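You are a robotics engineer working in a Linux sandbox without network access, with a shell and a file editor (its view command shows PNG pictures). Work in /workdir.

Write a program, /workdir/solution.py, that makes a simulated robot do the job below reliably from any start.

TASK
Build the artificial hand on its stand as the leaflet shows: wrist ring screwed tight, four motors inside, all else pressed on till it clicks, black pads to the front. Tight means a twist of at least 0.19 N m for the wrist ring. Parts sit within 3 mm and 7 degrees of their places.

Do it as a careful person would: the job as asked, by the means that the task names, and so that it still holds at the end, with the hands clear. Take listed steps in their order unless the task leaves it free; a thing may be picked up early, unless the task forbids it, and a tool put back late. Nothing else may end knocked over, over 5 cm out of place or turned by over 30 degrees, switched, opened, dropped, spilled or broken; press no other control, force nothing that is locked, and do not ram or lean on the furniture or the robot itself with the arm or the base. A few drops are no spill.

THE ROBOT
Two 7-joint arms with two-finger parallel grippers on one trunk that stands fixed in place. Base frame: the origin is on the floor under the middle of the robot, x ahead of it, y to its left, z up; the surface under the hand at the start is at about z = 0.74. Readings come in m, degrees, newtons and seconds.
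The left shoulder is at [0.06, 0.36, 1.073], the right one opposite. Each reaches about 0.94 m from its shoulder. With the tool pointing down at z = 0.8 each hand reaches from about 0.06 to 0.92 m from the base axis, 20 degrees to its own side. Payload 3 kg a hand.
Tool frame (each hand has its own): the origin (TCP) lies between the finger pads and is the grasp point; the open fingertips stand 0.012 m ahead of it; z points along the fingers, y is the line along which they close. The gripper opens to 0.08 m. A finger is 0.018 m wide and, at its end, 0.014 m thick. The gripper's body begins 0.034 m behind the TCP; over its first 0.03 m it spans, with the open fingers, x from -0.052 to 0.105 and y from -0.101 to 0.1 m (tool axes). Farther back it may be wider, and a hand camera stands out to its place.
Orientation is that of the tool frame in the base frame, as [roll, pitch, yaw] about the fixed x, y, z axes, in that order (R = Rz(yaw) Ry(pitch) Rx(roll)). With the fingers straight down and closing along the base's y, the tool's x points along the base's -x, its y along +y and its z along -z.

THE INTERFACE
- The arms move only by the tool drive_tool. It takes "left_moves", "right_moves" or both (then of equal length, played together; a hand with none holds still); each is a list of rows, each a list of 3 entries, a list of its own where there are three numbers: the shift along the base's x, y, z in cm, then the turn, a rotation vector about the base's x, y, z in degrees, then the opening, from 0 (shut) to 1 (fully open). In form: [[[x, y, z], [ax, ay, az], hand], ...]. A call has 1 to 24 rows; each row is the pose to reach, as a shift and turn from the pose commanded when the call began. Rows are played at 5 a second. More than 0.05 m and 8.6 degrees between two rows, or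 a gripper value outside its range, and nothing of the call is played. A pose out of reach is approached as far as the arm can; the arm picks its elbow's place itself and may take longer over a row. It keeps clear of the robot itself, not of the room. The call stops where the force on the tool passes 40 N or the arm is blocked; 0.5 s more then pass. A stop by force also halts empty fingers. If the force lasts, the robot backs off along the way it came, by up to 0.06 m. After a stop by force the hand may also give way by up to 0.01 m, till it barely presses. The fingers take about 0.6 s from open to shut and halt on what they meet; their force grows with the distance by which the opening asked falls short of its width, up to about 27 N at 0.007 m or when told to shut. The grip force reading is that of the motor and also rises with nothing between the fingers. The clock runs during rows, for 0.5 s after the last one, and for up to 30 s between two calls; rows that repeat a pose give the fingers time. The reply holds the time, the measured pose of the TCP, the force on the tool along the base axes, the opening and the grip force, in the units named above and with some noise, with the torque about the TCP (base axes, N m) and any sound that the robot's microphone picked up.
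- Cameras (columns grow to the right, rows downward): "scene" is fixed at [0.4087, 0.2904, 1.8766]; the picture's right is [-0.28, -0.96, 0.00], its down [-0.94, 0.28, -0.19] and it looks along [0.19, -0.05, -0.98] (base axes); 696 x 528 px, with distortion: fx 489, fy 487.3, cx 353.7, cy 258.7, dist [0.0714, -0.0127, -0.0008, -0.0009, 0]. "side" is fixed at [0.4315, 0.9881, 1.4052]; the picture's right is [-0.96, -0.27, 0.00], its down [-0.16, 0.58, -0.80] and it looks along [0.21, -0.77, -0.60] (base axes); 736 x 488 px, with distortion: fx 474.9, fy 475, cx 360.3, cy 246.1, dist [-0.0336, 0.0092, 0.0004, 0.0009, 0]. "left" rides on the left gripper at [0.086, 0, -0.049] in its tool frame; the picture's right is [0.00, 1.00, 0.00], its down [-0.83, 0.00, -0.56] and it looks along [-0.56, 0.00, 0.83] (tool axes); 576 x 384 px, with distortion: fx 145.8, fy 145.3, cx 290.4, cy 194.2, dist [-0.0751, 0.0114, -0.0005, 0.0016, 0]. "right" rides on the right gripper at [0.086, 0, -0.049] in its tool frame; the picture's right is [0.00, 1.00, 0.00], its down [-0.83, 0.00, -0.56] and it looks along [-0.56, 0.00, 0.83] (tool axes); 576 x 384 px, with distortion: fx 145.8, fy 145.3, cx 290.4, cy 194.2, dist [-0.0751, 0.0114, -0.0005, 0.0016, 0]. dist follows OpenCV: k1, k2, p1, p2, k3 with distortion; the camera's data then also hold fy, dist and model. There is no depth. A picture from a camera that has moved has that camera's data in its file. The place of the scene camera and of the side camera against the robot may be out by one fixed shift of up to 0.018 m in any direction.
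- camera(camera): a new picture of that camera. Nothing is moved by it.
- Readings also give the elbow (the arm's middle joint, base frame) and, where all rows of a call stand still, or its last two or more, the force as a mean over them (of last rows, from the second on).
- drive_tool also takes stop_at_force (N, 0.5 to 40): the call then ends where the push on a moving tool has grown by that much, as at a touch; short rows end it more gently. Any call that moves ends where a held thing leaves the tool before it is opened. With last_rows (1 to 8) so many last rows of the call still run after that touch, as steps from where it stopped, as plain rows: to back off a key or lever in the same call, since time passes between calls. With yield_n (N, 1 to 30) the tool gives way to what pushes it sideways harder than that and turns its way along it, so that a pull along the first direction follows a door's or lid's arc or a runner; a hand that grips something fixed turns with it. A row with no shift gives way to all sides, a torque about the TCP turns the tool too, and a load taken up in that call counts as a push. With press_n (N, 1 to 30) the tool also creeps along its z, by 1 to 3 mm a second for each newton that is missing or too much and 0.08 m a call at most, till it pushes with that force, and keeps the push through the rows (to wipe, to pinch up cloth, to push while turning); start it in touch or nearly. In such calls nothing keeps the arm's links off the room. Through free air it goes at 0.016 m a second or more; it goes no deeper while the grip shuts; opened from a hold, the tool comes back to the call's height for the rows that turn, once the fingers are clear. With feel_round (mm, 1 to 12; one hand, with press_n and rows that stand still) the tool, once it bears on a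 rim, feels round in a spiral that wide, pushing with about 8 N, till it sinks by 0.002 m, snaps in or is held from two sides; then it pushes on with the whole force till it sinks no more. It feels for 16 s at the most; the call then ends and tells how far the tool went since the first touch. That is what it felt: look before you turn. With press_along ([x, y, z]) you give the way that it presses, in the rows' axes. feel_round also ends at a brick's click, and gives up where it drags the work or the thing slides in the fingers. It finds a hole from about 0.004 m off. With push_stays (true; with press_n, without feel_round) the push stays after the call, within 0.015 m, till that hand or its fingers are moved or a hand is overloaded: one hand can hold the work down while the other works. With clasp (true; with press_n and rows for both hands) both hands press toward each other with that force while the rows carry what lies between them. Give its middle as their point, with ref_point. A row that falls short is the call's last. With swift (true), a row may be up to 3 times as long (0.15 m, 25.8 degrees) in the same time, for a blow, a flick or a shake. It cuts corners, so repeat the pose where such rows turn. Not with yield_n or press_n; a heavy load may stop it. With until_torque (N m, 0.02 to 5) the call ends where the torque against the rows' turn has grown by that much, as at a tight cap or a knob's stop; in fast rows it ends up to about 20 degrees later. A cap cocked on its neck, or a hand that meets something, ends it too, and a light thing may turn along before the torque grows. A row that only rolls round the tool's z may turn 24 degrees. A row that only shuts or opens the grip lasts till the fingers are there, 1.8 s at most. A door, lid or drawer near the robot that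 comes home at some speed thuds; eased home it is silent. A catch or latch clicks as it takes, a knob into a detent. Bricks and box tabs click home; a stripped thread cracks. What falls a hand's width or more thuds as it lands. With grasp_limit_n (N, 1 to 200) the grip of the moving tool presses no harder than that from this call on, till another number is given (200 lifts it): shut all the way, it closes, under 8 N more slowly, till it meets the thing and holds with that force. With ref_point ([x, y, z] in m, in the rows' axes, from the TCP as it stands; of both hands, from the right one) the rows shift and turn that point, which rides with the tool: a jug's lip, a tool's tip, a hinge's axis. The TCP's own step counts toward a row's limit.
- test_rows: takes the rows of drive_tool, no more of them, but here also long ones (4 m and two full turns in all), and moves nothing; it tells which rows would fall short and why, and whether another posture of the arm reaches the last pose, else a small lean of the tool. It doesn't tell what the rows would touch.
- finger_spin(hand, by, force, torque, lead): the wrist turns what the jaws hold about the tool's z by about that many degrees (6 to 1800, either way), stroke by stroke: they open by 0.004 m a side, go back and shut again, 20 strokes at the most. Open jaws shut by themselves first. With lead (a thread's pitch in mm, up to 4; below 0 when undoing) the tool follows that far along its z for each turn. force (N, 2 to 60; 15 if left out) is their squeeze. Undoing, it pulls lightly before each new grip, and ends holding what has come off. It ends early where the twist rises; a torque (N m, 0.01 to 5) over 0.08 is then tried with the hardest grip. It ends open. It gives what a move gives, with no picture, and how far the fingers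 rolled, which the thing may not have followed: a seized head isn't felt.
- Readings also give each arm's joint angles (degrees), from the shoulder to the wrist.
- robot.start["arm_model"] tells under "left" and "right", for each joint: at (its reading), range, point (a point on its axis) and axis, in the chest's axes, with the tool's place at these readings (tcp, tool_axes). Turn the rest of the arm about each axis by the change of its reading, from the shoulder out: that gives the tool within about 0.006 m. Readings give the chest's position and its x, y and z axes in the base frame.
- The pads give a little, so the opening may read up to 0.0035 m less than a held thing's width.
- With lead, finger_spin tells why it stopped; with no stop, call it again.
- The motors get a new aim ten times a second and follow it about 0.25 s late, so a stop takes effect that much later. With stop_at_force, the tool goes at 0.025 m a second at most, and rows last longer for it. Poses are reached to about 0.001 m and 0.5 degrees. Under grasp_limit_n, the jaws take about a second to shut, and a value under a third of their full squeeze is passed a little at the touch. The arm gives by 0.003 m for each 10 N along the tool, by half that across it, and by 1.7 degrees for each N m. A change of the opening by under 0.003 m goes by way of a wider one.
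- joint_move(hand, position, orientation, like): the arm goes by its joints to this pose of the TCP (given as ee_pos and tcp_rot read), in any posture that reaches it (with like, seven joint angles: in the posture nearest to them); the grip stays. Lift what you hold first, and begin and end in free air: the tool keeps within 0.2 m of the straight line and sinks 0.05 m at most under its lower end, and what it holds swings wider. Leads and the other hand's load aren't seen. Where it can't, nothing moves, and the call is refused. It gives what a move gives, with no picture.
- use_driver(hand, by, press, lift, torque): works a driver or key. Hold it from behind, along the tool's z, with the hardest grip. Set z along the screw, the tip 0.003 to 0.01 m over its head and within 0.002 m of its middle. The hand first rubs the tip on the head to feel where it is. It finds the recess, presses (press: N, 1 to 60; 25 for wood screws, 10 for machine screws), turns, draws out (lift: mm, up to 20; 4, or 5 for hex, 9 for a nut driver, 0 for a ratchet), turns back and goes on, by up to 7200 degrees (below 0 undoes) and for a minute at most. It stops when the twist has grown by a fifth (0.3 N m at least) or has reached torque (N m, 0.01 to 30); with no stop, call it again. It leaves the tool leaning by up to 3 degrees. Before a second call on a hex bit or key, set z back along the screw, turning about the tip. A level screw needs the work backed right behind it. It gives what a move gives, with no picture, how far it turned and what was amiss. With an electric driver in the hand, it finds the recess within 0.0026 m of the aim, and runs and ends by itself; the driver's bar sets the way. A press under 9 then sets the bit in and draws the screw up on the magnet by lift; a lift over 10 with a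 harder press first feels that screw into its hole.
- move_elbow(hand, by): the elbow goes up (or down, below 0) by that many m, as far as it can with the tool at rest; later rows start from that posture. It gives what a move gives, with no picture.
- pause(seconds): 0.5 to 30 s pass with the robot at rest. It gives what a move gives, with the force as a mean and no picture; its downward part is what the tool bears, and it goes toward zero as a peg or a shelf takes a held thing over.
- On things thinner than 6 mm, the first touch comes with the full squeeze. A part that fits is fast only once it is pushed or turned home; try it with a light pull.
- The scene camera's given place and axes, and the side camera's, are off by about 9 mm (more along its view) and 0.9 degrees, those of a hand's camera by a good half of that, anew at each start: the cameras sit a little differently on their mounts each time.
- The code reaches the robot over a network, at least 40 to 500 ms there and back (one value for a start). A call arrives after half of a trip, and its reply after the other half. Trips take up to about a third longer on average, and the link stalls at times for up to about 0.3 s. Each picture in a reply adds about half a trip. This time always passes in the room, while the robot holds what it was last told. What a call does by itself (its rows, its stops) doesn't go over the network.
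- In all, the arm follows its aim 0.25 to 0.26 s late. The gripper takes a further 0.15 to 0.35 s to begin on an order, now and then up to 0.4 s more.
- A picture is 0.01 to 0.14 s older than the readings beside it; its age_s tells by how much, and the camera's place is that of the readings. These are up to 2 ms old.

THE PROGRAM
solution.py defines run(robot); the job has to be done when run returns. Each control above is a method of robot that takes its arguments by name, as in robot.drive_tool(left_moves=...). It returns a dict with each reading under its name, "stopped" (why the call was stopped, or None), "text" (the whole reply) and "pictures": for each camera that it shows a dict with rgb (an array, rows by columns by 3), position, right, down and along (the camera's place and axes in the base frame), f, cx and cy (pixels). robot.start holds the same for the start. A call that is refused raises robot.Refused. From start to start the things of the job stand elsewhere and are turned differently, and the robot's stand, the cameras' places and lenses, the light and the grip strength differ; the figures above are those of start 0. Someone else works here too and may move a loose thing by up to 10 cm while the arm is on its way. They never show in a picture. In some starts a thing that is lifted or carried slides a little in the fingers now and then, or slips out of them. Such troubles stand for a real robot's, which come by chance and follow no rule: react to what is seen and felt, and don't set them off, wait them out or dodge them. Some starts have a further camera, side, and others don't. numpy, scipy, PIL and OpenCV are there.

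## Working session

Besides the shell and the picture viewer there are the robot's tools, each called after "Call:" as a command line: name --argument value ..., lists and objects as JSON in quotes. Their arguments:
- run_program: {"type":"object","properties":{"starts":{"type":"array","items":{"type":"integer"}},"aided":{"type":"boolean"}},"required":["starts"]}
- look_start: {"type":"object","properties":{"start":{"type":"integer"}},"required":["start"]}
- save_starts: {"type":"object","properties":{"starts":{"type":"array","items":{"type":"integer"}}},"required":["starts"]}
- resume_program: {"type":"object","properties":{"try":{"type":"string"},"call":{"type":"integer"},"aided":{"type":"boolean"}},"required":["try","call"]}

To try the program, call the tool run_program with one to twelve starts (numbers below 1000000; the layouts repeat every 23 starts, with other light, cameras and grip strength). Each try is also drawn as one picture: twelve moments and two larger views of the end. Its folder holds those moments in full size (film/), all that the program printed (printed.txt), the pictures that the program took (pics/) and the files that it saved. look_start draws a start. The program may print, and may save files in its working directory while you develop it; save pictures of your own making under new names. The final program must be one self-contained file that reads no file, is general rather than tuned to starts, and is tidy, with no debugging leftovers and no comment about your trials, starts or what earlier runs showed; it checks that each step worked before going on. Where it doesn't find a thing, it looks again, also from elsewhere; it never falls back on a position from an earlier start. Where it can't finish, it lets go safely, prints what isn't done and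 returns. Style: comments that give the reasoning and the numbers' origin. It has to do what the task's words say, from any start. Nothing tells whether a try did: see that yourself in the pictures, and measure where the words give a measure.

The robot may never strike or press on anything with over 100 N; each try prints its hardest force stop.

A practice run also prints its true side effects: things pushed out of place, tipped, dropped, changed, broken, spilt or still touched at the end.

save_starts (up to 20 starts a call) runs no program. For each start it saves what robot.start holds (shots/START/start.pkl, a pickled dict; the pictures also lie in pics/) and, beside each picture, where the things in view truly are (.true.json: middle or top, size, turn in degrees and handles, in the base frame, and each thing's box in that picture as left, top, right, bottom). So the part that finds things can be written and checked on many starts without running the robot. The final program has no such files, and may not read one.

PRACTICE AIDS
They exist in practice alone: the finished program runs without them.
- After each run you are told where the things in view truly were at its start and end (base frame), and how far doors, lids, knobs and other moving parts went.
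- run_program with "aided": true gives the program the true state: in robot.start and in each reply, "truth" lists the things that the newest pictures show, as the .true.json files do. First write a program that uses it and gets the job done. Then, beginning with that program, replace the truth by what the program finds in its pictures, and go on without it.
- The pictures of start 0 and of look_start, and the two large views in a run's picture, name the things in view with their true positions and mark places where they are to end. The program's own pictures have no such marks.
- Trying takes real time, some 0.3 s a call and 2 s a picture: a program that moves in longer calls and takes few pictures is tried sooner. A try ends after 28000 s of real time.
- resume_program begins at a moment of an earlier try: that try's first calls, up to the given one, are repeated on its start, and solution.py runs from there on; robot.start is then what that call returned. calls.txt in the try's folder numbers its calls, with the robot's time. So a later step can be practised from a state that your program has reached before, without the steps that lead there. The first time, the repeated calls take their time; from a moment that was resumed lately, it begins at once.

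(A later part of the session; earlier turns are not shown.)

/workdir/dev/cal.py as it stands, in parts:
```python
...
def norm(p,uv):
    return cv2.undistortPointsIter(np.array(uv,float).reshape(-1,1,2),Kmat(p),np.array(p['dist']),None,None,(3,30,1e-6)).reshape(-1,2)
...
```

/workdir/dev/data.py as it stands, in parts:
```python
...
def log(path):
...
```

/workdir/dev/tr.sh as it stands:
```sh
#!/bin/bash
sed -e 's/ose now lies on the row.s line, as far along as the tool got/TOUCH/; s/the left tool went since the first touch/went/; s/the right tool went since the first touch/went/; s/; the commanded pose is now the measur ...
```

```bash
cd /workdir/dev; grep -n -B26 -A8 '!!' ../runs/032_start25/trace.txt | cut -c1-260 | head -140
```

```text
57- 123  349.1    confirm moved [-0.4  1.2  0.  -0.   0.  -0.1] est-true [ 0.9 -0.1 -0.2] yaw -38.7 tilt 0.0/0
58- 125  352.0       . drive {'stop_at_force': 4} pos [739.8 451.2 776.9] F [0.0, -0.1, 0.0]  w 23.8 None  []
59- 128  354.4    held moved [ 0.1  0.  -0.1 -0.   0.   0. ] est-true [ 0.6 -0.5 -0.1] yaw -38.6 tilt 0.1/1 | plan est-true [ 0.7 -0.5  0. ] yaw -38.6 tilt 0.1/1
60- 128  354.4    picked w 11.2
61- 130  358.5    held moved [ 0.  0.  0. -0.  0.  0.] est-true [-0.3 -0.7 -0.5] yaw -38.8 tilt 0.1/1 | plan est-true [-0.3 -0.7 -0.5] yaw -38.8 tilt 0.1/1
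62- 131  360.1       . drive {'stop_at_force': 3} pos [760.9 169.8 910. ] F [-0.4, 1.0, -0.4]  w 11.2 None  []
63- 132  362.2       . drive {'stop_at_force': 3} pos [759.5 169.8 890. ] F [0.9, -0.2, 0.4]  w 11.2 ose now lies on the row's line, as far along as the tool got  []
64- 132  362.2    touch - home [-0.7 -0.5  5.8] home [760.2 170.3 884.2]
65- 133  367.4       . drive {'press_n': 5, 'feel_round': 4} pos [760.6 169.4 884.3] F [-1.1, 1.0, 0.7] [0.33, 0.0, 4.04] w 11.1 d from two sides; the commanded pose is now the measured one  [('the left tool went since the first touch', [0.0011, -0.0005, 0.000
66- 134  368.8       . drive {'press_n': 4} pos [760.5 169.3 884.2] F [-1.7, 0.2, 3.4] [-1.74, 0.76, 3.27] w 11.1 None  []
67- 136  371.4    let go est-true [-0.   0.6  0. ] yaw -38.7 tilt 0.0/0
68- 136  371.4 MOVE l motor [0.733 0.36  0.759] z0 pick -51/0 o12 put -75/0 o12 tcp[-0. -0. 36.] w12 c2.6 -> [0.76  0.192 0.849]
69- 138  374.7    confirm moved [ 1.5 -0.4  0.  -0.  -0.  -0.5] est-true [ 1.3 -0.6 -0.4] yaw 72.1 tilt 0.0/0
70- 140  377.6       . drive {'stop_at_force': 4} pos [734.8 358.8 777.3] F [-0.7, -0.8, 0.7]  w 24.0 None  []
71- 143  380.1    held moved [ 0.  -0.  -0.3  0.   0.  -0. ] est-true [ 1.3 -1.  -0.5] yaw -47.7 tilt 0.3/1 | plan est-true [ 1.3 -1.  -0.3] yaw -47.7 tilt 0.3/1
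72- 143  380.1    picked w 10.7
73- 145  383.7    held moved [ 0.1  0.   0.  -0.  -0.   0. ] est-true [ 0.1 -1.2 -1.1] yaw -47.9 tilt 0.2/1 | plan est-true [ 0.2 -1.2 -1.1] yaw -47.9 tilt 0.2/1
74- 146  385.2       . drive {'stop_at_force': 3} pos [759.9 191.3 910.8] F [-0.7, 0.3, 0.3]  w 10.7 None  []
75- 147  386.5       . drive {'stop_at_force': 3} pos [759.8 191.3 906.9] F [0.6, -0.1, 0.7]  w 10.7 ose now lies on the row's line, as far along as the tool got  []
76- 147  386.5    touch - home [-0.4  0.4 21.9] home [760.2 190.9 885. ]
77- 148  392.9       . drive {'press_n': 5, 'feel_round': 4} pos [759.9 193.3 897.9] F [-0.6, -0.9, 1.1] [0.01, -0.92, 4.01] w 10.8 d from two sides; the commanded pose is now the measured one  [('the left tool went since the first touch', [0.0, 0.0019, -0.008
78- 151  396.3    held moved [-0.   0.   0.1 -0.  -0.   0. ] est-true [-0.7  0.3 -0.4] yaw -50.8 tilt 0.1/9 | plan est-true [-0.7  0.3 -0.5] yaw -50.8 tilt 0.1/9
79- 152  397.8       . drive {'stop_at_force': 3} pos [759.7 190.6 910.6] F [-0.3, 0.5, -0.1]  w 10.8 None  []
80- 153  399.1       . drive {'stop_at_force': 3} pos [760.3 191.1 905.9] F [0.2, 0.6, 0.3]  w 10.8 ose now lies on the row's line, as far along as the tool got  []
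81- 153  399.1    touch - home [ 0.1  0.2 21. ] home [760.2 190.9 884.9]
82- 154  404.7       . drive {'press_n': 5, 'feel_round': 4} pos [759.7 193.4 897.9] F [0.0, -0.5, 0.7] [-1.2, -0.13, 3.82] w 11.1 d from two sides; the commanded pose is now the measured one  [('the left tool went since the first touch', [-0.0006, 0.0022, -0.
83: 155  406.0    !! press_on the motor did not go home
84- 157  410.1    held moved [-0.  0.  0. -0.  0.  0.] est-true [ 0.3  0.3 -0.5] yaw -51.0 tilt 0.1/9 | plan est-true [ 0.2  0.3 -0.5] yaw -51.0 tilt 0.1/9
85- 159  413.4       . drive {'stop_at_force': 2} pos [829.4 309.4 775.7] F [0.2, 0.2, 0.5]  w 11.0 ose now lies on the row's line, as far along as the tool got  []
86- 162  416.8    let go est-true [-1.  2.  0.] yaw -52.0 tilt 0.0/0
87- 162  416.8 MOVE l motor [0.83  0.31  0.757] z0 pick -45/0 o12 put -105/0 o12 tcp[-0. -0. 36.] w12 c2.7 -> [0.76  0.192 0.849]
88- 164  418.8    confirm moved [0.7 2.3 0.  0.  0.  1.4] est-true [ 0.2 -0.2  0. ] yaw -50.6 tilt 0.0/0
89- 166  421.8       . drive {'stop_at_force': 4} pos [830.9 306.5 775.3] F [0.6, 0.8, -0.1]  w 24.0 None  []
90- 169  424.3    held moved [ 0.1  0.  -0.  -0.   0.   0. ] est-true [-0.5  0.2 -0.6] yaw -51.7 tilt 0.1/0 | plan est-true [-0.5  0.3 -0.6] yaw -51.7 tilt 0.1/0
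91- 169  424.3    picked w 11.2
--
140- 237  556.8    touch - home [ 0.  -1.2  9.2] home [756.5  92.6 857.5]
141- 238  559.2       . drive {'press_n': 5, 'feel_round': 4} pos [756.7  92.  858. ] F [0.9, 1.1, 1.2] [-0.53, 0.54, 1.9] w 22.6 d from two sides; the commanded pose is now the measured one snap [('the left tool went since the first touch', [-0.0001, 0.0004, 
142- 240  561.9    let go est-true [-0.3  0.3 -0.6] yaw 0.3 tilt 0.0/0
143- 240  561.9 MOVE r thumb tip [ 0.687 -0.253  0.758] z0 pick 81/21 o17 put 91/21 o17 tcp[ 4. -3. 32.] w22 c3.1 -> [0.757 0.09  0.862]
144- 242  567.7       . joint {'hand': 'left'} pos [ 580.   520.  1059.6] F [-0.4, 0.0, -0.2]  w 33.2 None  []
145- 242  567.7    parked left [ 24.  56.   2.  59. -20.  76. -58.] [-14.  12.  -1. 103.  -5.  85. -14.]
146- 244  571.8    confirm moved [-1.4  0.4  0.  -0.  -0.  -2.6] 
147- 246  575.0       . drive {'stop_at_force': 4} pos [ 686.2 -254.8  772. ] F [-1.0, 0.1, 0.0]  w 38.3 None  []
148- 249  577.5    held moved [-0.1  1.   0.2 -0.  -0.1  0. ]  | plan 
149- 249  577.5    picked w 23.5
150- 251  582.1    held moved [-0.1 -1.5  2.  -0.   0.  -0.1]  | plan 
151- 252  583.9       . drive {'stop_at_force': 3} pos [754.6  87.2 906.3] F [-0.2, 0.2, 1.0]  w 22.5 None  []
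152- 253  585.0       . drive {'stop_at_force': 3} pos [755.   86.7 904.9] F [1.0, 0.0, 0.4]  w 22.5 ose now lies on the row's line, as far along as the tool got  []
153- 253  585.0    touch - home [ 0.2  0.8 13.1] home [754.8  85.9 891.8]
154- 254  591.5       . drive {'press_n': 5, 'feel_round': 4} pos [757.   86.  895.5] F [0.7, -0.4, 0.1] [0.1, 0.35, 3.9] w 22.5 d from two sides; the commanded pose is now the measured one  [('the right tool went since the first touch', [0.002, -0.0009, -0.00
155- 255  593.0       . drive {'press_n': 10} pos [757.1  86.1 895.2] F [-3.0, -0.1, 9.4] [-2.48, -0.96, 7.78] w 22.5 None  []
156- 256  594.5       . drive {'press_n': 16} pos [757.1  86.4 895.1] F [-6.9, -2.1, 15.8] [-5.67, -2.43, 14.68] w 22.5 None  []
157- 257  595.9       . drive {'press_n': 22} pos [757.1  86.5 895. ] F [-8.9, -4.0, 22.8] [-8.24, -3.87, 20.52] w 22.5 None  []
158- 260  599.1    held moved [-0.  0. -0.  0.  0. -0.]  | plan 
159- 261  600.6       . drive {'stop_at_force': 3} pos [755.2  86.6 905.6] F [-0.6, -0.3, -0.2]  w 22.5 None  []
160- 262  601.7       . drive {'stop_at_force': 3} pos [754.7  86.4 904.9] F [1.0, 0.1, 0.4]  w 22.5 ose now lies on the row's line, as far along as the tool got  []
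161- 262  601.7    touch - home [-0.1  0.5 13.1] home [754.8  85.9 891.8]
162- 263  607.2       . drive {'press_n': 5, 'feel_round': 4} pos [757.1  86.3 895.2] F [0.2, -0.3, 1.9] [0.06, -0.51, 3.88] w 22.5 d from two sides; the commanded pose is now the measured one  [('the right tool went since the first touch', [0.0023, -0.0002, -
163- 264  608.7       . drive {'press_n': 10} pos [757.3  86.3 894.9] F [-4.7, -2.5, 10.0] [-2.65, -1.87, 8.08] w 22.5 None  []
164- 265  610.3       . drive {'press_n': 16} pos [757.3  86.3 894.8] F [-6.8, -3.3, 15.6] [-5.8, -3.38, 14.35] w 22.5 None  []
165- 266  611.7       . drive {'press_n': 22} pos [757.4  86.4 894.7] F [-9.3, -4.7, 21.9] [-8.78, -5.21, 20.6] w 22.5 None  []
166: 267  612.8    !! press_on the thumb tip did not go home
167- 269  617.6    held moved [ 0.4  0.1 -1.  -0.   0.   0. ]  | plan 
168- 271  620.8       . drive {'stop_at_force': 2} pos [628.4  47.5 772.4] F [0.2, -0.5, 0.3]  w 22.3 ose now lies on the row's line, as far along as the tool got  []
169- 274  624.2    let go 
170- 274  624.2 MOVE l thumb tip [0.63  0.05  0.758] z0 pick -105/5 o17 put -90/5 o17 tcp[ 0. -2. 21.] w22 c1.3 -> [0.757 0.09  0.862]
171- 275  629.2    parked right [ 20.  44.  16. 104.  -2.  15. -44.] [-13.  12.  -3. 103.  -4.  84. -15.]
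172- 277  634.1    confirm moved [ 1.3 -2.3  0.   0.   0.  -0.2] 
173- 279  637.8       . drive {'stop_at_force': 4} pos [626.6  48.2 760.8] F [0.3, 0.3, 0.1]  w 39.2 None  []
174- 282  640.3    held moved [ 0.1  0.5  0.6 -0.  -0.   0. ]  | plan 
```

```bash
cd /workdir/dev; ./tr.sh 032_start42 | grep -n -i -B8 -A8 'force' | head -80; cat calls.py
```

```text
22- 94 227.9 confirm moved [ 0.2 -0.9 0. -0. -0. -0.5] E [-0.4 0.2 0.1] yaw 144.1 tilt 0.0/0
23- 96 231.3 {'sf': 4} pos [638.8 270. 755.7] F [0.7, -0.3, 1.0] w 56.8 
24- 99 234.5 held moved [-0.1 0.3 0.5 -0.1 -0. 0. ] E [-0.1 1.2 -0.3] yaw -170.7 tilt 0.3/0 | plan E [-0.2 1.6 -0.8] yaw -170.7 tilt 0.3/0
25- 99 234.5 picked w 45.2
26- 101 237.8 held moved [ 0.1 0. -0.1 -0. -0. -0. ] E [0.4 0.2 0. ] yaw -171.1 tilt 0.1/0 | plan E [0.4 0.2 0.1] yaw -171.1 tilt 0.1/0
27- 102 239.7 {'sf': 3} pos [758.8 159.8 832.4] F [0.5, 0.2, -0.1] w 45.2 
28- 103 242.6 {'sf': 3} pos [759.9 160. 797.4] F [-0.1, 1.0, 0.2] w 45.2 TOUCH 
29- 103 242.6 touch - home [0.1 0.7 6.2] home [759.8 159.3 791.2]
30: 104 309.4 . finge {'hand': 'left', 'by': 1500, 'lead': 2, 'torque': 0.3, 'force': 15} pos [760.4 159.9 790.8] F [-0.1, 0.3, 0.2] [0.15, -0.07, 0.07] w 68.8 [('fingers rolled', 1070.0)]
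31: 105 332.7 . finge {'hand': 'left', 'by': 1500, 'lead': 2, 'torque': 0.3, 'force': 15} pos [760.3 159.8 791. ] F [-1.0, -0.4, -0.3] [-0.13, 0.13, 0.15] w 68.5 the twist at the wrist rose to the torque
32- 106 332.7 ring gap 0.1
33- 108 336.3 let go E [-0.5 0.1 0. ] yaw -175.8 tilt 0.0/0
34- 108 336.3 MOVE l palm [0.534 0.376 0.777] z0 pick 93/5 o12 put -90/5 o12 tcp[ 0. 9. 45.] w54 c1.0 -> [0.759 0.16 0.796]
35- 111 342.9 confirm moved [ 0.6 -0.2 0. -0. -0. 0.1] E [-0.7 0.7 0.4] yaw 0.3 tilt 0.0/0
36- 113 347.2 {'sf': 4} pos [534.7 364.2 783.9] F [0.2, 0.2, -0.3] w 65.2 
37- 116 350.3 held moved [-0. 0.6 -0.1 0.2 0. 0. ] E [-1. 0.1 0.7] yaw 0.0 tilt 0.1/0 | plan E [-0.5 0.2 0.8] yaw 0.0 tilt 0.1/0
38- 116 350.3 picked w 53.9
39- 119 358.2 held moved [-0.1 -0.1 0. -0. 0. -0. ] E [ 1. -0.4 -0.4] yaw 0.2 tilt 0.4/0 | plan E [ 1.1 -0.4 -0.4] yaw 0.2 tilt 0.5/0
"calls.py tag from to name: readings and the truth of the named thing per call"
from data import *
path=sorted(glob.glob(f'/workdir/runs/{sys.argv[1]}*'))[0]; L=log(path); rd=L[0][2]; h='left'
for i,(n,k,r) in enumerate(L[:int(sys.argv[3])+1]):
    if 'left_ee_pos' in r: rd=r
    h=k.get('hand') or k.get('camera') or ('left' if 'left_moves' in k else 'right')
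    if i<int(sys.argv[2]) or h not in('left','right'): continue
    T=frame(Rotation.from_euler('xyz', rd[h+'_tcp_rot'], degrees=True).as_matrix(), rd[h+'_ee_pos'])
    ts=[t for t in r.get('truth') or [] if sys.argv[4] in t['name']]; t=min(ts,key=lambda t:np.linalg.norm(t['centre']-T[:3,3]),default=None)
    print(i,'%.1f'%rd['time'],n[:5],h[0],len(k.get(h+'_moves',[])),{a:b for a,b in k.items() if 'moves' not in a and 'along' not in a and a!='camera'} or '',(T[:3,3]*1e3).round(1),'%.0f/%.0f'%(lean_and_heading(T)[1],lean_of(T)),'w %.1f g %.0f'%(rd[h+'_width']*1e3,rd[h+'_gripper_force']),'F',rd[h+'_ft_force'],r.get('heard',''),(str(r.get('stopped'))[:70] if r.get('stopped') else ''),[(x,str(r[x])[:150]) for x in r if 'reach' in x] or '',t and (t['centre'],t['yaw'],t['tilt'],carry(inverse(T),np.array([t['centre']]))[0].round(4)*1e3))
```

```bash
cd /workdir/dev; for s in 43 44 45 25 42 47; do echo == $s; ./tr.sh 032_start$s | grep -E 'touch - home|MOVE' | awk '/MOVE/{n=$5" "$6} /touch/{print n, $0}' | cut -c1-90; done | awk '{print}' | head -150
```

```text
== 43
wrist ring  135 297.2 touch - home [-0. 0.3 6.3] home [759.7 160.2 797.2]
palm [0.55  151 413.1 touch - home [ 0.1 -0.4 0.6] home [768. 160.1 840.7]
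motor [0.788  165 436.4 touch - home [-0.5 0.3 20. ] home [760.1 128.4 887.3]
motor [0.795  180 466.9 touch - home [-0.4 0.5 22.1] home [759.8 150.4 888.2]
motor [0.782  195 498.1 touch - home [ 0.6 -0. 21.1] home [760. 170.2 885. ]
motor [0.801  210 527.0 touch - home [ 0.2 -0.1 20.5] home [759.6 192.1 886.8]
knuckle bar  227 566.6 touch - home [-0. 0.1 1.5] home [758.3 155.8 891.6]
battery [  243 592.9 touch - home [-0.3 -0.1 0.6] home [789.7 160. 883.3]
thumb link  261 629.2 touch - home [-0. -0.4 1.4] home [756. 86.4 866.5]
thumb tip  277 660.4 touch - home [-0.6 -0.1 13. ] home [754.7 88.9 881.2]
finger link  292 690.9 touch - home [0.3 0.2 1.5] home [759.4 128.4 924.7]
finger link  308 716.0 touch - home [-0. -0.5 10.8] home [758.8 153.4 935.6]
finger link  324 746.0 touch - home [-0. 0.6 0.7] home [758.7 174.5 935.2]
finger link  339 773.0 touch - home [ 0.1 -0.2 0.7] home [758.8 191. 917.4]
fingertip [0.65  354 796.6 touch - home [ 0.6 -0.2 8.9] home [758.8 128.9 965.2]
fingertip [  370 824.1 touch - home [0.6 0.4 9.6] home [757.1 150.4 962. ]
fingertip [0.668  387 855.4 touch - home [ 0.1 -0.7 1.1] home [755.7 174.2 970.6]
fingertip [0.63  421 927.2 touch - home [ 0.5 -0.2 8.6] home [757. 191.6 955.3]
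== 44
wrist ring  69 148.1 touch - home [-0.2 -0.2 12.9] home [760.5 159.6 790.2]
palm [0.551  87 267.1 touch - home [ 0.1 -0. 17.4] home [768.9 160.6 840.5]
motor [0.798  103 295.1 touch - home [-0.7 -0.2 20.8] home [760.3 128.6 886.2]
motor [0.786  118 323.4 touch - home [-0. 0.6 21.7] home [760.7 149.4 885.3]
motor [0.774  133 349.4 touch - home [ 0.5 -0.5 20.6] home [760.5 170.1 884.8]
motor [0.774  148 373.7 touch - home [-0.8 1. 20.3] home [760.1 193. 884.8]
knuckle bar  163 406.4 touch - home [ 0.3 -0.1 1.2] home [758.9 153.8 890.6]
battery [  179 427.6 touch - home [-1.3 -0.5 17.6] home [790. 159.7 877.9]
thumb link  213 479.7 touch - home [ 0.3 -0.2 10. ] home [756.3 91.1 866.1]
thumb tip  244 540.8 touch - home [ 0.1 -1. 11.8] home [755.1 88.6 884.3]
finger link  259 568.6 touch - home [-0.4 0.4 9.5] home [758.9 128.2 924.5]
finger link  275 593.5 touch - home [-0. -0.2 0.5] home [759.3 148.5 924.7]
finger link  290 617.4 touch - home [-0.1 -0.4 1.1] home [759.4 171.1 922.1]
finger link  306 641.0 touch - home [-0.1 0.3 9. ] home [759.9 190. 919.4]
fingertip [  322 670.0 touch - home [ 0.4 -1.1 10.9] home [757.3 129.8 959.6]
fingertip [0.73  355 730.5 touch - home [0.4 0.1 8.8] home [757.5 148.9 962.2]
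fingertip [0.67  388 789.1 touch - home [-0.1 -0. 0.7] home [757.4 171. 960. ]
fingertip [0.65  418 834.2 touch - home [ 0.6 0.7 10.1] home [757.7 190.9 954.5]
== 45
wrist ring  86 207.2 touch - home [0.1 0.5 6.1] home [760.9 158.1 791.1]
palm [0.549  102 329.9 touch - home [ 0.2 -0.4 0.5] home [767.9 161. 839.7]
motor [0.748  116 352.9 touch - home [ 0.7 -0.7 0. ] home [760.4 127.7 885.1]
motor [0.751  130 375.2 touch - home [-0.4 0. 0.6] home [760.1 149. 886.9]
motor [0.745  144 398.2 touch - home [-0.2 -0.2 3.5] home [759.9 170.2 885. ]
motor [0.822  158 421.0 touch - home [-0.3 -0.4 0.4] home [759.5 192.8 886.8]
knuckle bar  173 447.4 touch - home [0.1 0.2 1.2] home [758.4 158. 887.9]
battery [0.65  203 497.5 touch - home [-0.2 0.4 -0.9] home [789.2 159.8 879.8]
thumb link  219 526.4 touch - home [0.7 0. 0.7] home [756.1 90.7 862.2]
thumb tip  233 548.1 touch - home [ 1. -0.4 10. ] home [754.7 88.9 883. ]
finger link  248 573.0 touch - home [0.3 0.5 0.8] home [760.2 128. 924.3]
finger link  263 595.1 touch - home [0.2 0.1 0.8] home [758.7 153. 937.6]
finger link  278 619.8 touch - home [ 0.1 0.1 10.2] home [758.7 169.7 922.3]
finger link  294 647.7 touch - home [-0.4 -0.4 0.5] home [759.6 191.2 917.1]
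fingertip [0.594  310 676.3 touch - home [0.2 0.2 0.8] home [757.8 128.2 965.8]
fingertip [0.65  343 740.4 touch - home [ 0.2 -0.1 0.5] home [757. 146.7 962.2]
fingertip [0.73  376 802.1 touch - home [0.2 0.5 1.3] home [755.7 174.4 969.9]
fingertip [0.67  409 864.5 touch - home [ 0.1 -0.3 1.2] home [755.6 195.1 966.6]
== 25
wrist ring  69 158.1 touch - home [ 0.9 0.4 12.7] home [759.5 160.7 791.3]
palm [0.855  87 280.5 touch - home [-0.3 -0.1 1.6] home [768.2 160.3 844.4]
motor [0.713  102 305.5 touch - home [ 1. -0.6 21.2] home [760.4 128.5 884.6]
motor [0.736  117 335.1 touch - home [ 0.2 -0.6 21.4] home [760.2 149.5 885.9]
motor [0.739  132 362.2 touch - home [-0.7 -0.5 5.8] home [760.2 170.3 884.2]
motor [0.733  147 386.5 touch - home [-0.4 0.4 21.9] home [760.2 190.9 885. ]
motor [0.733  153 399.1 touch - home [ 0.1 0.2 21. ] home [760.2 190.9 884.9]
motor [0.83  173 431.7 touch - home [ 0.4 -0.1 18.1] home [759.8 190.9 884.4]
knuckle bar  188 463.1 touch - home [-0.1 0. 0.7] home [761. 160. 909.2]
battery [  219 520.5 touch - home [-0.1 -0.5 18. ] home [790.3 160.2 881.1]
thumb link  237 556.8 touch - home [ 0. -1.2 9.2] home [756.5 92.6 857.5]
thumb tip  253 585.0 touch - home [ 0.2 0.8 13.1] home [754.8 85.9 891.8]
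thumb tip  262 601.7 touch - home [-0.1 0.5 13.1] home [754.8 85.9 891.8]
thumb tip  286 647.0 touch - home [ 0.5 0.2 10.2] home [754.8 88.4 882.3]
finger link  302 673.8 touch - home [ 0.5 -0. 0.5] home [761.6 128.5 924.5]
finger link  317 697.3 touch - home [-0.2 0.5 0.8] home [759.2 153.5 936.1]
finger link  332 720.1 touch - home [ 0.1 -0.1 0.7] home [759. 174.1 933.4]
finger link  348 744.4 touch - home [-0.1 0.2 9.5] home [759.3 191.9 918.4]
fingertip [0.589  365 774.7 touch - home [-0.9 -0.6 11.2] home [758.8 128.5 964.6]
fingertip [  381 800.6 touch - home [0.6 0.9 1.3] home [756.1 153.1 972.7]
fingertip [  396 825.0 touch - home [ 0.1 -0.5 0.4] home [756.9 170. 961.1]
fingertip [0.67  428 884.0 touch - home [ 0.3 -0.3 1.2] home [757.1 190.5 955.2]
== 42
wrist ring  103 242.6 touch - home [0.1 0.7 6.2] home [759.8 159.3 791.2]
palm [0.534  121 361.1 touch - home [ 0.6 -0.4 16.5] home [767.6 159.7 840. ]
motor [0.762  136 389.2 touch - home [ 0.9 -0.6 0.7] home [758.8 129.9 885.6]
motor [0.76  150 411.6 touch - home [-1.8 1.5 22.8] home [759.6 148.7 886.8]
motor [0.76  156 432.8 touch - home [ 0.6 0.1 23.5] home [759.7 148.7 883.9]
motor [0.759  179 472.7 touch - home [ 0.8 -0.3 21.2] home [759.7 150.1 882. ]
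motor [0.672  194 496.7 touch - home [-2.9 -0.9 22.5] home [759.5 169.6 888.5]
motor [0.8  209 523.2 touch - home [ 0.2 0.2 21.3] home [759. 193.3 888.5]
knuckle bar  224 555.5 touch - home [ 0.5 -0.5 0.4] home [758. 157.8 890.4]
battery [0.642  240 580.6 touch - home [-0.1 -0.1 10. ] home [789.9 160.1 878. ]
thumb link  256 608.0 touch - home [0.4 0.3 1.1] home [755.8 91.6 868.2]
thumb tip  285 655.8 touch - home [ 0.7 -0.2 11.6] home [754.3 91.9 887.6]
finger link  300 681.9 touch - home [ 0.9 -0.6 9.2] home [759.6 128.5 925.3]
finger link  317 711.5 touch - home [-1. 0.4 10.1] home [758.7 152.5 934.1]
finger link  334 741.6 touch - home [-0.3 -0.7 9.4] home [758.6 175.8 933. ]
finger link  368 797.3 touch - home [0.5 0.6 0.9] home [758.6 195.8 928.9]
fingertip [0.586  382 818.8 touch - home [-0.4 0.3 10. ] home [758.2 128.5 964.2]
fingertip [0.574  398 843.8 touch - home [-1.3 -0.6 10.7] home [756.9 150. 961.6]
fingertip [  414 870.7 touch - home [ 0.3 -0.3 11.2] home [755.8 174.6 968.9]
fingertip [0.63  447 936.7 touch - home [0.9 0.2 0.8] home [756.7 192.1 954.6]
== 47
wrist ring  121 289.9 touch - home [ 0.3 -0.9 13.3] home [760.6 109.2 791.1]
palm [0.83  138 418.7 touch - home [-0.4 -0.2 0.7] home [768.4 111. 840.7]
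motor [0.83  152 443.5 touch - home [ 0.9 0.3 23. ] home [760.6 78. 883.7]
motor [0.825  167 474.8 touch - home [0.3 0.1 0.3] home [760.1 99.8 886.4]
motor [0.835  181 499.3 touch - home [ 0.2 0.8 22.1] home [760.2 121. 887.5]
motor [0.874  196 530.5 touch - home [ 0.8 2.4 21.1] home [759.4 145.6 888.5]
knuckle bar  211 564.7 touch - home [-0.1 -0.6 0.5] home [758.6 108.1 887.7]
battery [0.69  226 590.4 touch - home [ 0.8 1.1 18.7] home [790.3 110.5 881.5]
thumb link  243 627.0 touch - home [ 0.1 -0.3 0.8] home [756.3 43.4 868.2]
thumb tip  257 651.4 touch - home [ 0. -0.4 11. ] home [755. 40.9 882.3]
finger link  272 678.4 touch - home [0. 0. 9.3] home [759.6 78.9 924.5]
finger link  288 707.5 touch - home [-0.3 -0.1 5.2] home [759.2 99.4 924.3]
finger link  306 742.2 touch - home [ 0.2 -0.1 9.6] home [759.1 119.4 923.3]
finger link  338 807.0 touch - home [0.9 0.4 9.9] home [759.1 143.3 919.5]
fingertip [  354 838.5 touch - home [ 1. 1.3 11. ] home [760.5 78.9 964.5]
fingertip [0.644  371 877.9 touch - home [-0.3 0.7 10.9] home [757.3 101.3 962.9]
fingertip [  388 914.4 touch - home [0.2 0.2 9.4] home [757.4 119.9 960.9]
fingertip [0.63  420 978.5 touch - home [-0.6 -0.8 5.7] home [757.3 142.3 955.3]
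```

```bash
cd /workdir/dev; python - <<'E'
from data import *
L=log('/workdir/runs/032_start42')
for i,(n,k,r) in enumerate(L):
    t=r.get('text','')
    if r.get('stopped') and 'row' not in str(r['stopped']) and 'two sides' not in str(r['stopped']): print(i,n,r.get('time'),r['stopped'])
    for h in('left','right'):
        f=r.get(h+'_ft_force')
        if f and np.linalg.norm(f)>17: print('F',i,h,f,n,{a:b for a,b in k.items() if 'moves' not in a})
E
grep -v '^ *[0-9]* *[0-9.]* *\. ' ../runs/032_start42/trace.txt | cut -c1-200 | sed -n 1,30p; cat ../runs/032_start42/calls.txt | grep -i -n force | grep -v stop_at | head
```

```text
105 finger_spin 332.7 the twist at the wrist rose to the torque asked for
   1    2.0    parked left [ -4. -17.   0. 140.   0.  57.  -3.] [-10.  12.  -6. 102.  -4.  85. -15.]
  21   37.0    parked right [   2.   52.   26.   80.  -40.   37. -145.] [-18.  12.   3. 103.  -6.  84. -14.]
  49   79.5    search found [('stand', [0.76, 0.16, 0.777], ''), ('palm', [0.534, 0.376, 0.777], ''), ('knuckle bar', [0.76, 0.042, 0.758], ''), ('wrist ring', [0.638, 0.27, 0.75], '')] missing []
  49   79.5    search found [('palm', [0.534, 0.376, 0.777], ''), ('knuckle bar', [0.76, 0.042, 0.758], ''), ('wrist ring', [0.638, 0.271, 0.75], ''), ('battery', [0.642, 0.144, 0.763], '')] missing [
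  57  128.0    search found [] missing []
  62  148.3    parked left [  -9.   59.   41.   79.  -11.   78. -132.] [-25.  12.  10. 102.  -7.  86. -12.]
  65  157.8    parked left [  9.  38.  14. 116. -14.   7.  -7.] [-25.  12.  10. 102.  -7.  85. -13.]
  69  169.3    parked right [  8.  50.  32.  99.  15.  15. -69.] [-18.  11.   3. 103.  -6.  85. -13.]
  75  179.8    search found [('thumb tip', [0.642, 0.084, 0.758], '?'), ('finger link', [0.839, 0.668, 0.765], '')] missing []
  75  179.8 stock [759.5 160.1 740.    0.   -0.  -89.8] missing []
  75  179.8 STAGE l knuckle bar [0.76  0.042 0.758] z0 pick -12/0 o12 put -0/0 o12 tcp[ 0. -1. 16.] w32 c2.7 -> [0.69  0.029 0.74 ]
  77  198.8    parked left [  4.  77. -44.  51.  12.  47.  68.] [-15.  12.  -0. 102.  -5.  85. -14.]
  79  203.9    confirm moved [ 0.1 -0.2 -0.  -0.   0.  -0.2] est-true [-1.2  0.2  0.4] yaw -0.6 tilt 0.0/0
  84  211.1    held moved [-0.1 -0.   0.5 -0.1 -0.   0.5] est-true [ 0.3 -0.5 -0.1] yaw 0.2 tilt 0.2/0 | plan est-true [ 0.2 -0.5 -0.5] yaw -0.3 tilt 0.3/0
  84  211.1    picked w 32.8
  86  213.8    held moved [ 0. -0.  0. -0. -0. -0.] est-true [-0.8 -0.2 -0.3] yaw -0.2 tilt 0.4/1 | plan est-true [-0.8 -0.2 -0.3] yaw -0.2 tilt 0.3/1
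  91  220.8    let go est-true [-1.  -1.   0.3] yaw 0.0 tilt 0.0/0
  91  220.8 MOVE l wrist ring [0.638 0.271 0.75 ] z0 pick -96/0 o12 put -60/0 o12 tcp[-0. -0. 16.] w44 c0.7 -> [0.759 0.16  0.776]
  94  227.9    confirm moved [ 0.2 -0.9  0.  -0.  -0.  -0.5] est-true [-0.4  0.2  0.1] yaw 144.1 tilt 0.0/0
  99  234.5    held moved [-0.1  0.3  0.5 -0.1 -0.   0. ] est-true [-0.1  1.2 -0.3] yaw -170.7 tilt 0.3/0 | plan est-true [-0.2  1.6 -0.8] yaw -170.7 tilt 0.3/0
  99  234.5    picked w 45.2
 101  237.8    held moved [ 0.1  0.  -0.1 -0.  -0.  -0. ] est-true [0.4 0.2 0. ] yaw -171.1 tilt 0.1/0 | plan est-true [0.4 0.2 0.1] yaw -171.1 tilt 0.1/0
 103  242.6    touch - home [0.1 0.7 6.2] home [759.8 159.3 791.2]
 106  332.7    ring gap 0.1
 108  336.3    let go est-true [-0.5  0.1  0. ] yaw -175.8 tilt 0.0/0
 108  336.3 MOVE l palm [0.534 0.376 0.777] z0 pick 93/5 o12 put -90/5 o12 tcp[ 0.  9. 45.] w54 c1.0 -> [0.759 0.16  0.796]
 111  342.9    confirm moved [ 0.6 -0.2  0.  -0.  -0.   0.1] est-true [-0.7  0.7  0.4] yaw 0.3 tilt 0.0/0
 116  350.3    held moved [-0.   0.6 -0.1  0.2  0.   0. ] est-true [-1.   0.1  0.7] yaw 0.0 tilt 0.1/0 | plan est-true [-0.5  0.2  0.8] yaw 0.0 tilt 0.1/0
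 116  350.3    picked w 53.9
 119  358.2    held moved [-0.1 -0.1  0.  -0.   0.  -0. ] est-true [ 1.  -0.4 -0.4] yaw 0.2 tilt 0.4/0 | plan est-true [ 1.1 -0.4 -0.4] yaw 0.2 tilt 0.5/0
```

```bash
cd /workdir/dev; python - <<'E'
from data import *
L=log('/workdir/runs/032_start42')
print(len(L))
for i,(n,k,r) in enumerate(L):
    if r.get('stopped'): print(i,n,r.get('time'),r['stopped'][:150])
E
head -c 1500 ../runs/032_start42/calls.txt; ls ../runs/032_start42
```

```text
451
88 drive_tool 217.1 stopped in row 6 (left hand): the force on the tool changed by as much as was asked; the commanded pose now lies on the row's line, as far along as th
103 drive_tool 242.6 stopped in row 11 (left hand): the force on the tool changed by as much as was asked; the commanded pose now lies on the row's line, as far along as t
105 finger_spin 332.7 the twist at the wrist rose to the torque asked for
121 drive_tool 361.1 stopped in row 3 (left hand): the force on the tool changed by as much as was asked; the commanded pose now lies on the row's line, as far along as th
122 drive_tool 365.1 stopped in row 4 (left hand): it sank and bears again, or is held from two sides; the commanded pose is now the measured one
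136 drive_tool 389.2 stopped in row 7 (left hand): the force on the tool changed by as much as was asked; the commanded pose now lies on the row's line, as far along as th
150 drive_tool 411.6 stopped in row 3 (left hand): the force on the tool changed by as much as was asked; the commanded pose now lies on the row's line, as far along as th
151 drive_tool 426.3 stopped in row 4 (left hand): it sank and bears again, or is held from two sides; the commanded pose is now the measured one
156 drive_tool 432.8 stopped in row 3 (left hand): the force on the tool changed by as much as was asked; the commanded pose now lies on the row's line, as far along as th
157 drive_tool 440.0 stopped in row 4 (left hand): it sank and bears again, or is held from two sides; the commanded pose is now the measured one
162 drive_tool 447.9 stopped in row 5 (left hand): the force on the tool changed by as much as was asked; the commanded pose now lies on the row's line, as far along as th
179 drive_tool 472.7 stopped in row 3 (left hand): the force on the tool changed by as much as was asked; the commanded pose now lies on the row's line, as far along as th
180 drive_tool 476.8 stopped in row 4 (left hand): it sank and bears again, or is held from two sides; the commanded pose is now the measured one
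182 drive_tool 479.4 stopped in row 1 (left hand): the force on the tool passed its limit at 40 N (the readings are from after the stop); the commanded pose is now the mea
194 drive_tool 496.7 stopped in row 3 (left hand): the force on the tool changed by as much as was asked; the commanded pose now lies on the row's line, as far along as th
195 drive_tool 503.9 stopped in row 4 (left hand): it sank and bears again, or is held from two sides; the commanded pose is now the measured one
209 drive_tool 523.2 stopped in row 3 (left hand): the force on the tool changed by as much as was asked; the commanded pose now lies on the row's line, as far along as th
210 drive_tool 530.0 stopped in row 4 (left hand): it sank and bears again, or is held from two sides; the commanded pose is now the measured one
224 drive_tool 555.5 stopped in row 5 (left hand): the force on the tool changed by as much as was asked; the commanded pose now lies on the row's line, as far along as th
240 drive_tool 580.6 stopped in row 5 (left hand): the force on the tool changed by as much as was asked; the commanded pose now lies on the row's line, as far along as th
241 drive_tool 583.3 stopped in row 4 (left hand): it sank and bears again, or is held from two sides; the commanded pose is now the measured one
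256 drive_tool 608.0 stopped in row 4 (left hand): the force on the tool changed by as much as was asked; the commanded pose now lies on the row's line, as far along as th
270 drive_tool 633.1 stopped in row 5 (left hand): the force on the tool changed by as much as was asked; the commanded pose now lies on the row's line, as far along as th
285 drive_tool 655.8 stopped in row 3 (left hand): the force on the tool changed by as much as was asked; the commanded pose now lies on the row's line, as far along as th
286 drive_tool 658.6 stopped in row 4 (left hand): it sank and bears again, or is held from two sides; the commanded pose is now the measured one
300 drive_tool 681.9 stopped in row 3 (left hand): the force on the tool changed by as much as was asked; the commanded pose now lies on the row's line, as far along as th
301 drive_tool 684.8 stopped in row 4 (left hand): it sank and bears again, or is held from two sides; the commanded pose is now the measured one
317 drive_tool 711.5 stopped in row 3 (left hand): the force on the tool changed by as much as was asked; the commanded pose now lies on the row's line, as far along as th
318 drive_tool 714.8 stopped in row 4 (left hand): it sank and bears again, or is held from two sides; the commanded pose is now the measured one
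334 drive_tool 741.6 stopped in row 3 (left hand): the force on the tool changed by as much as was asked; the commanded pose now lies on the row's line, as far along as th
335 drive_tool 744.7 stopped in row 4 (left hand): it sank and bears again, or is held from two sides; the commanded pose is now the measured one
350 drive_tool 770.9 stopped in row 7 (left hand): the force on the tool changed by as much as was asked; the commanded pose now lies on the row's line, as far along as th
368 drive_tool 797.3 stopped in row 4 (left hand): the force on the tool changed by as much as was asked; the commanded pose now lies on the row's line, as far along as th
382 drive_tool 818.8 stopped in row 3 (left hand): the force on the tool changed by as much as was asked; the commanded pose now lies on the row's line, as far along as th
383 drive_tool 821.3 stopped in row 4 (left hand): it sank and bears again, or is held from two sides; the commanded pose is now the measured one
398 drive_tool 843.8 stopped in row 3 (left hand): the force on the tool changed by as much as was asked; the commanded pose now lies on the row's line, as far along as th
399 drive_tool 847.4 stopped in row 4 (left hand): it sank and bears again, or is held from two sides; the commanded pose is now the measured one
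414 drive_tool 870.7 stopped in row 3 (left hand): the force on the tool changed by as much as was asked; the commanded pose now lies on the row's line, as far along as th
415 drive_tool 875.6 stopped in row 4 (left hand): it sank and bears again, or is held from two sides; the commanded pose is now the measured one
430 drive_tool 904.6 stopped in row 7 (right hand): the force on the tool changed by as much as was asked; the commanded pose now lies on the row's line, as far along as t
447 drive_tool 936.7 stopped in row 4 (left hand): the force on the tool changed by as much as was asked; the commanded pose now lies on the row's line, as far along as th
1 2.0 s drive_tool
2 5.3 s drive_tool
3 5.5 s camera
4 8.0 s drive_tool
5 8.2 s camera
6 10.6 s drive_tool
7 10.8 s camera
8 13.8 s drive_tool
9 14.0 s camera
10 17.1 s drive_tool
11 17.3 s camera
12 19.9 s drive_tool
13 20.1 s camera
14 23.6 s drive_tool
15 23.7 s camera
16 26.8 s drive_tool
17 27.0 s camera
18 29.4 s drive_tool
19 29.6 s camera
20 33.5 s drive_tool
21 37.0 s drive_tool
22 40.1 s drive_tool
23 40.3 s camera
24 42.7 s drive_tool
25 42.9 s camera
26 45.4 s drive_tool
27 45.6 s camera
28 48.0 s drive_tool
29 48.2 s camera
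30 51.7 s drive_tool
31 51.9 s camera
32 54.5 s drive_tool
33 54.7 s camera
34 57.0 s drive_tool
35 57.2 s camera
36 59.8 s drive_tool
37 60.0 s camera
38 62.7 s drive_tool
39 62.9 s camera
40 67.1 s drive_tool
41 67.3 s camera
42 70.0 s drive_tool
43 70.2 s camera
44 72.6 s drive_tool
45 72.8 s camera
46 75.3 s drive_tool
47 75.5 s camera
48 79.5 s drive_tool
49 79.7 s camera
50 114.5 s drive_tool
51 114.7 s camera
52 117.1 s drive_tool
53 117.3 s camera
54 122.6 s drive_tool
55 122.8 s camera
56 128.0 s drive_tool
57 128.2 s camera
58 137.7 s drive_tool
59 141.8 s drive_tool
60 141.9 s camera
61 145.2 s drive_tool
62 148.3 s drive_tool
63 153.0 s drive_tool
64 153.2 s camera
65 157.8 s drive_tool
66 160.9 s drive_tool
67 163.8 s drive_tool
68 164.0 s camera
69 169.3 s drive_tool
70 173.0 s drive_tool
71 173.2 s camera
72 175.8 s drive_tool
73 176.0 s camera
74 179.8 s drive_tool
75 180.0 s camera
76 197.0 s drive_tool
77 198.8 s joint_move
7calls.txt
film
film.png
log.pkl
pics
printed.txt
solution.py
states.pkl
trace.txt
```

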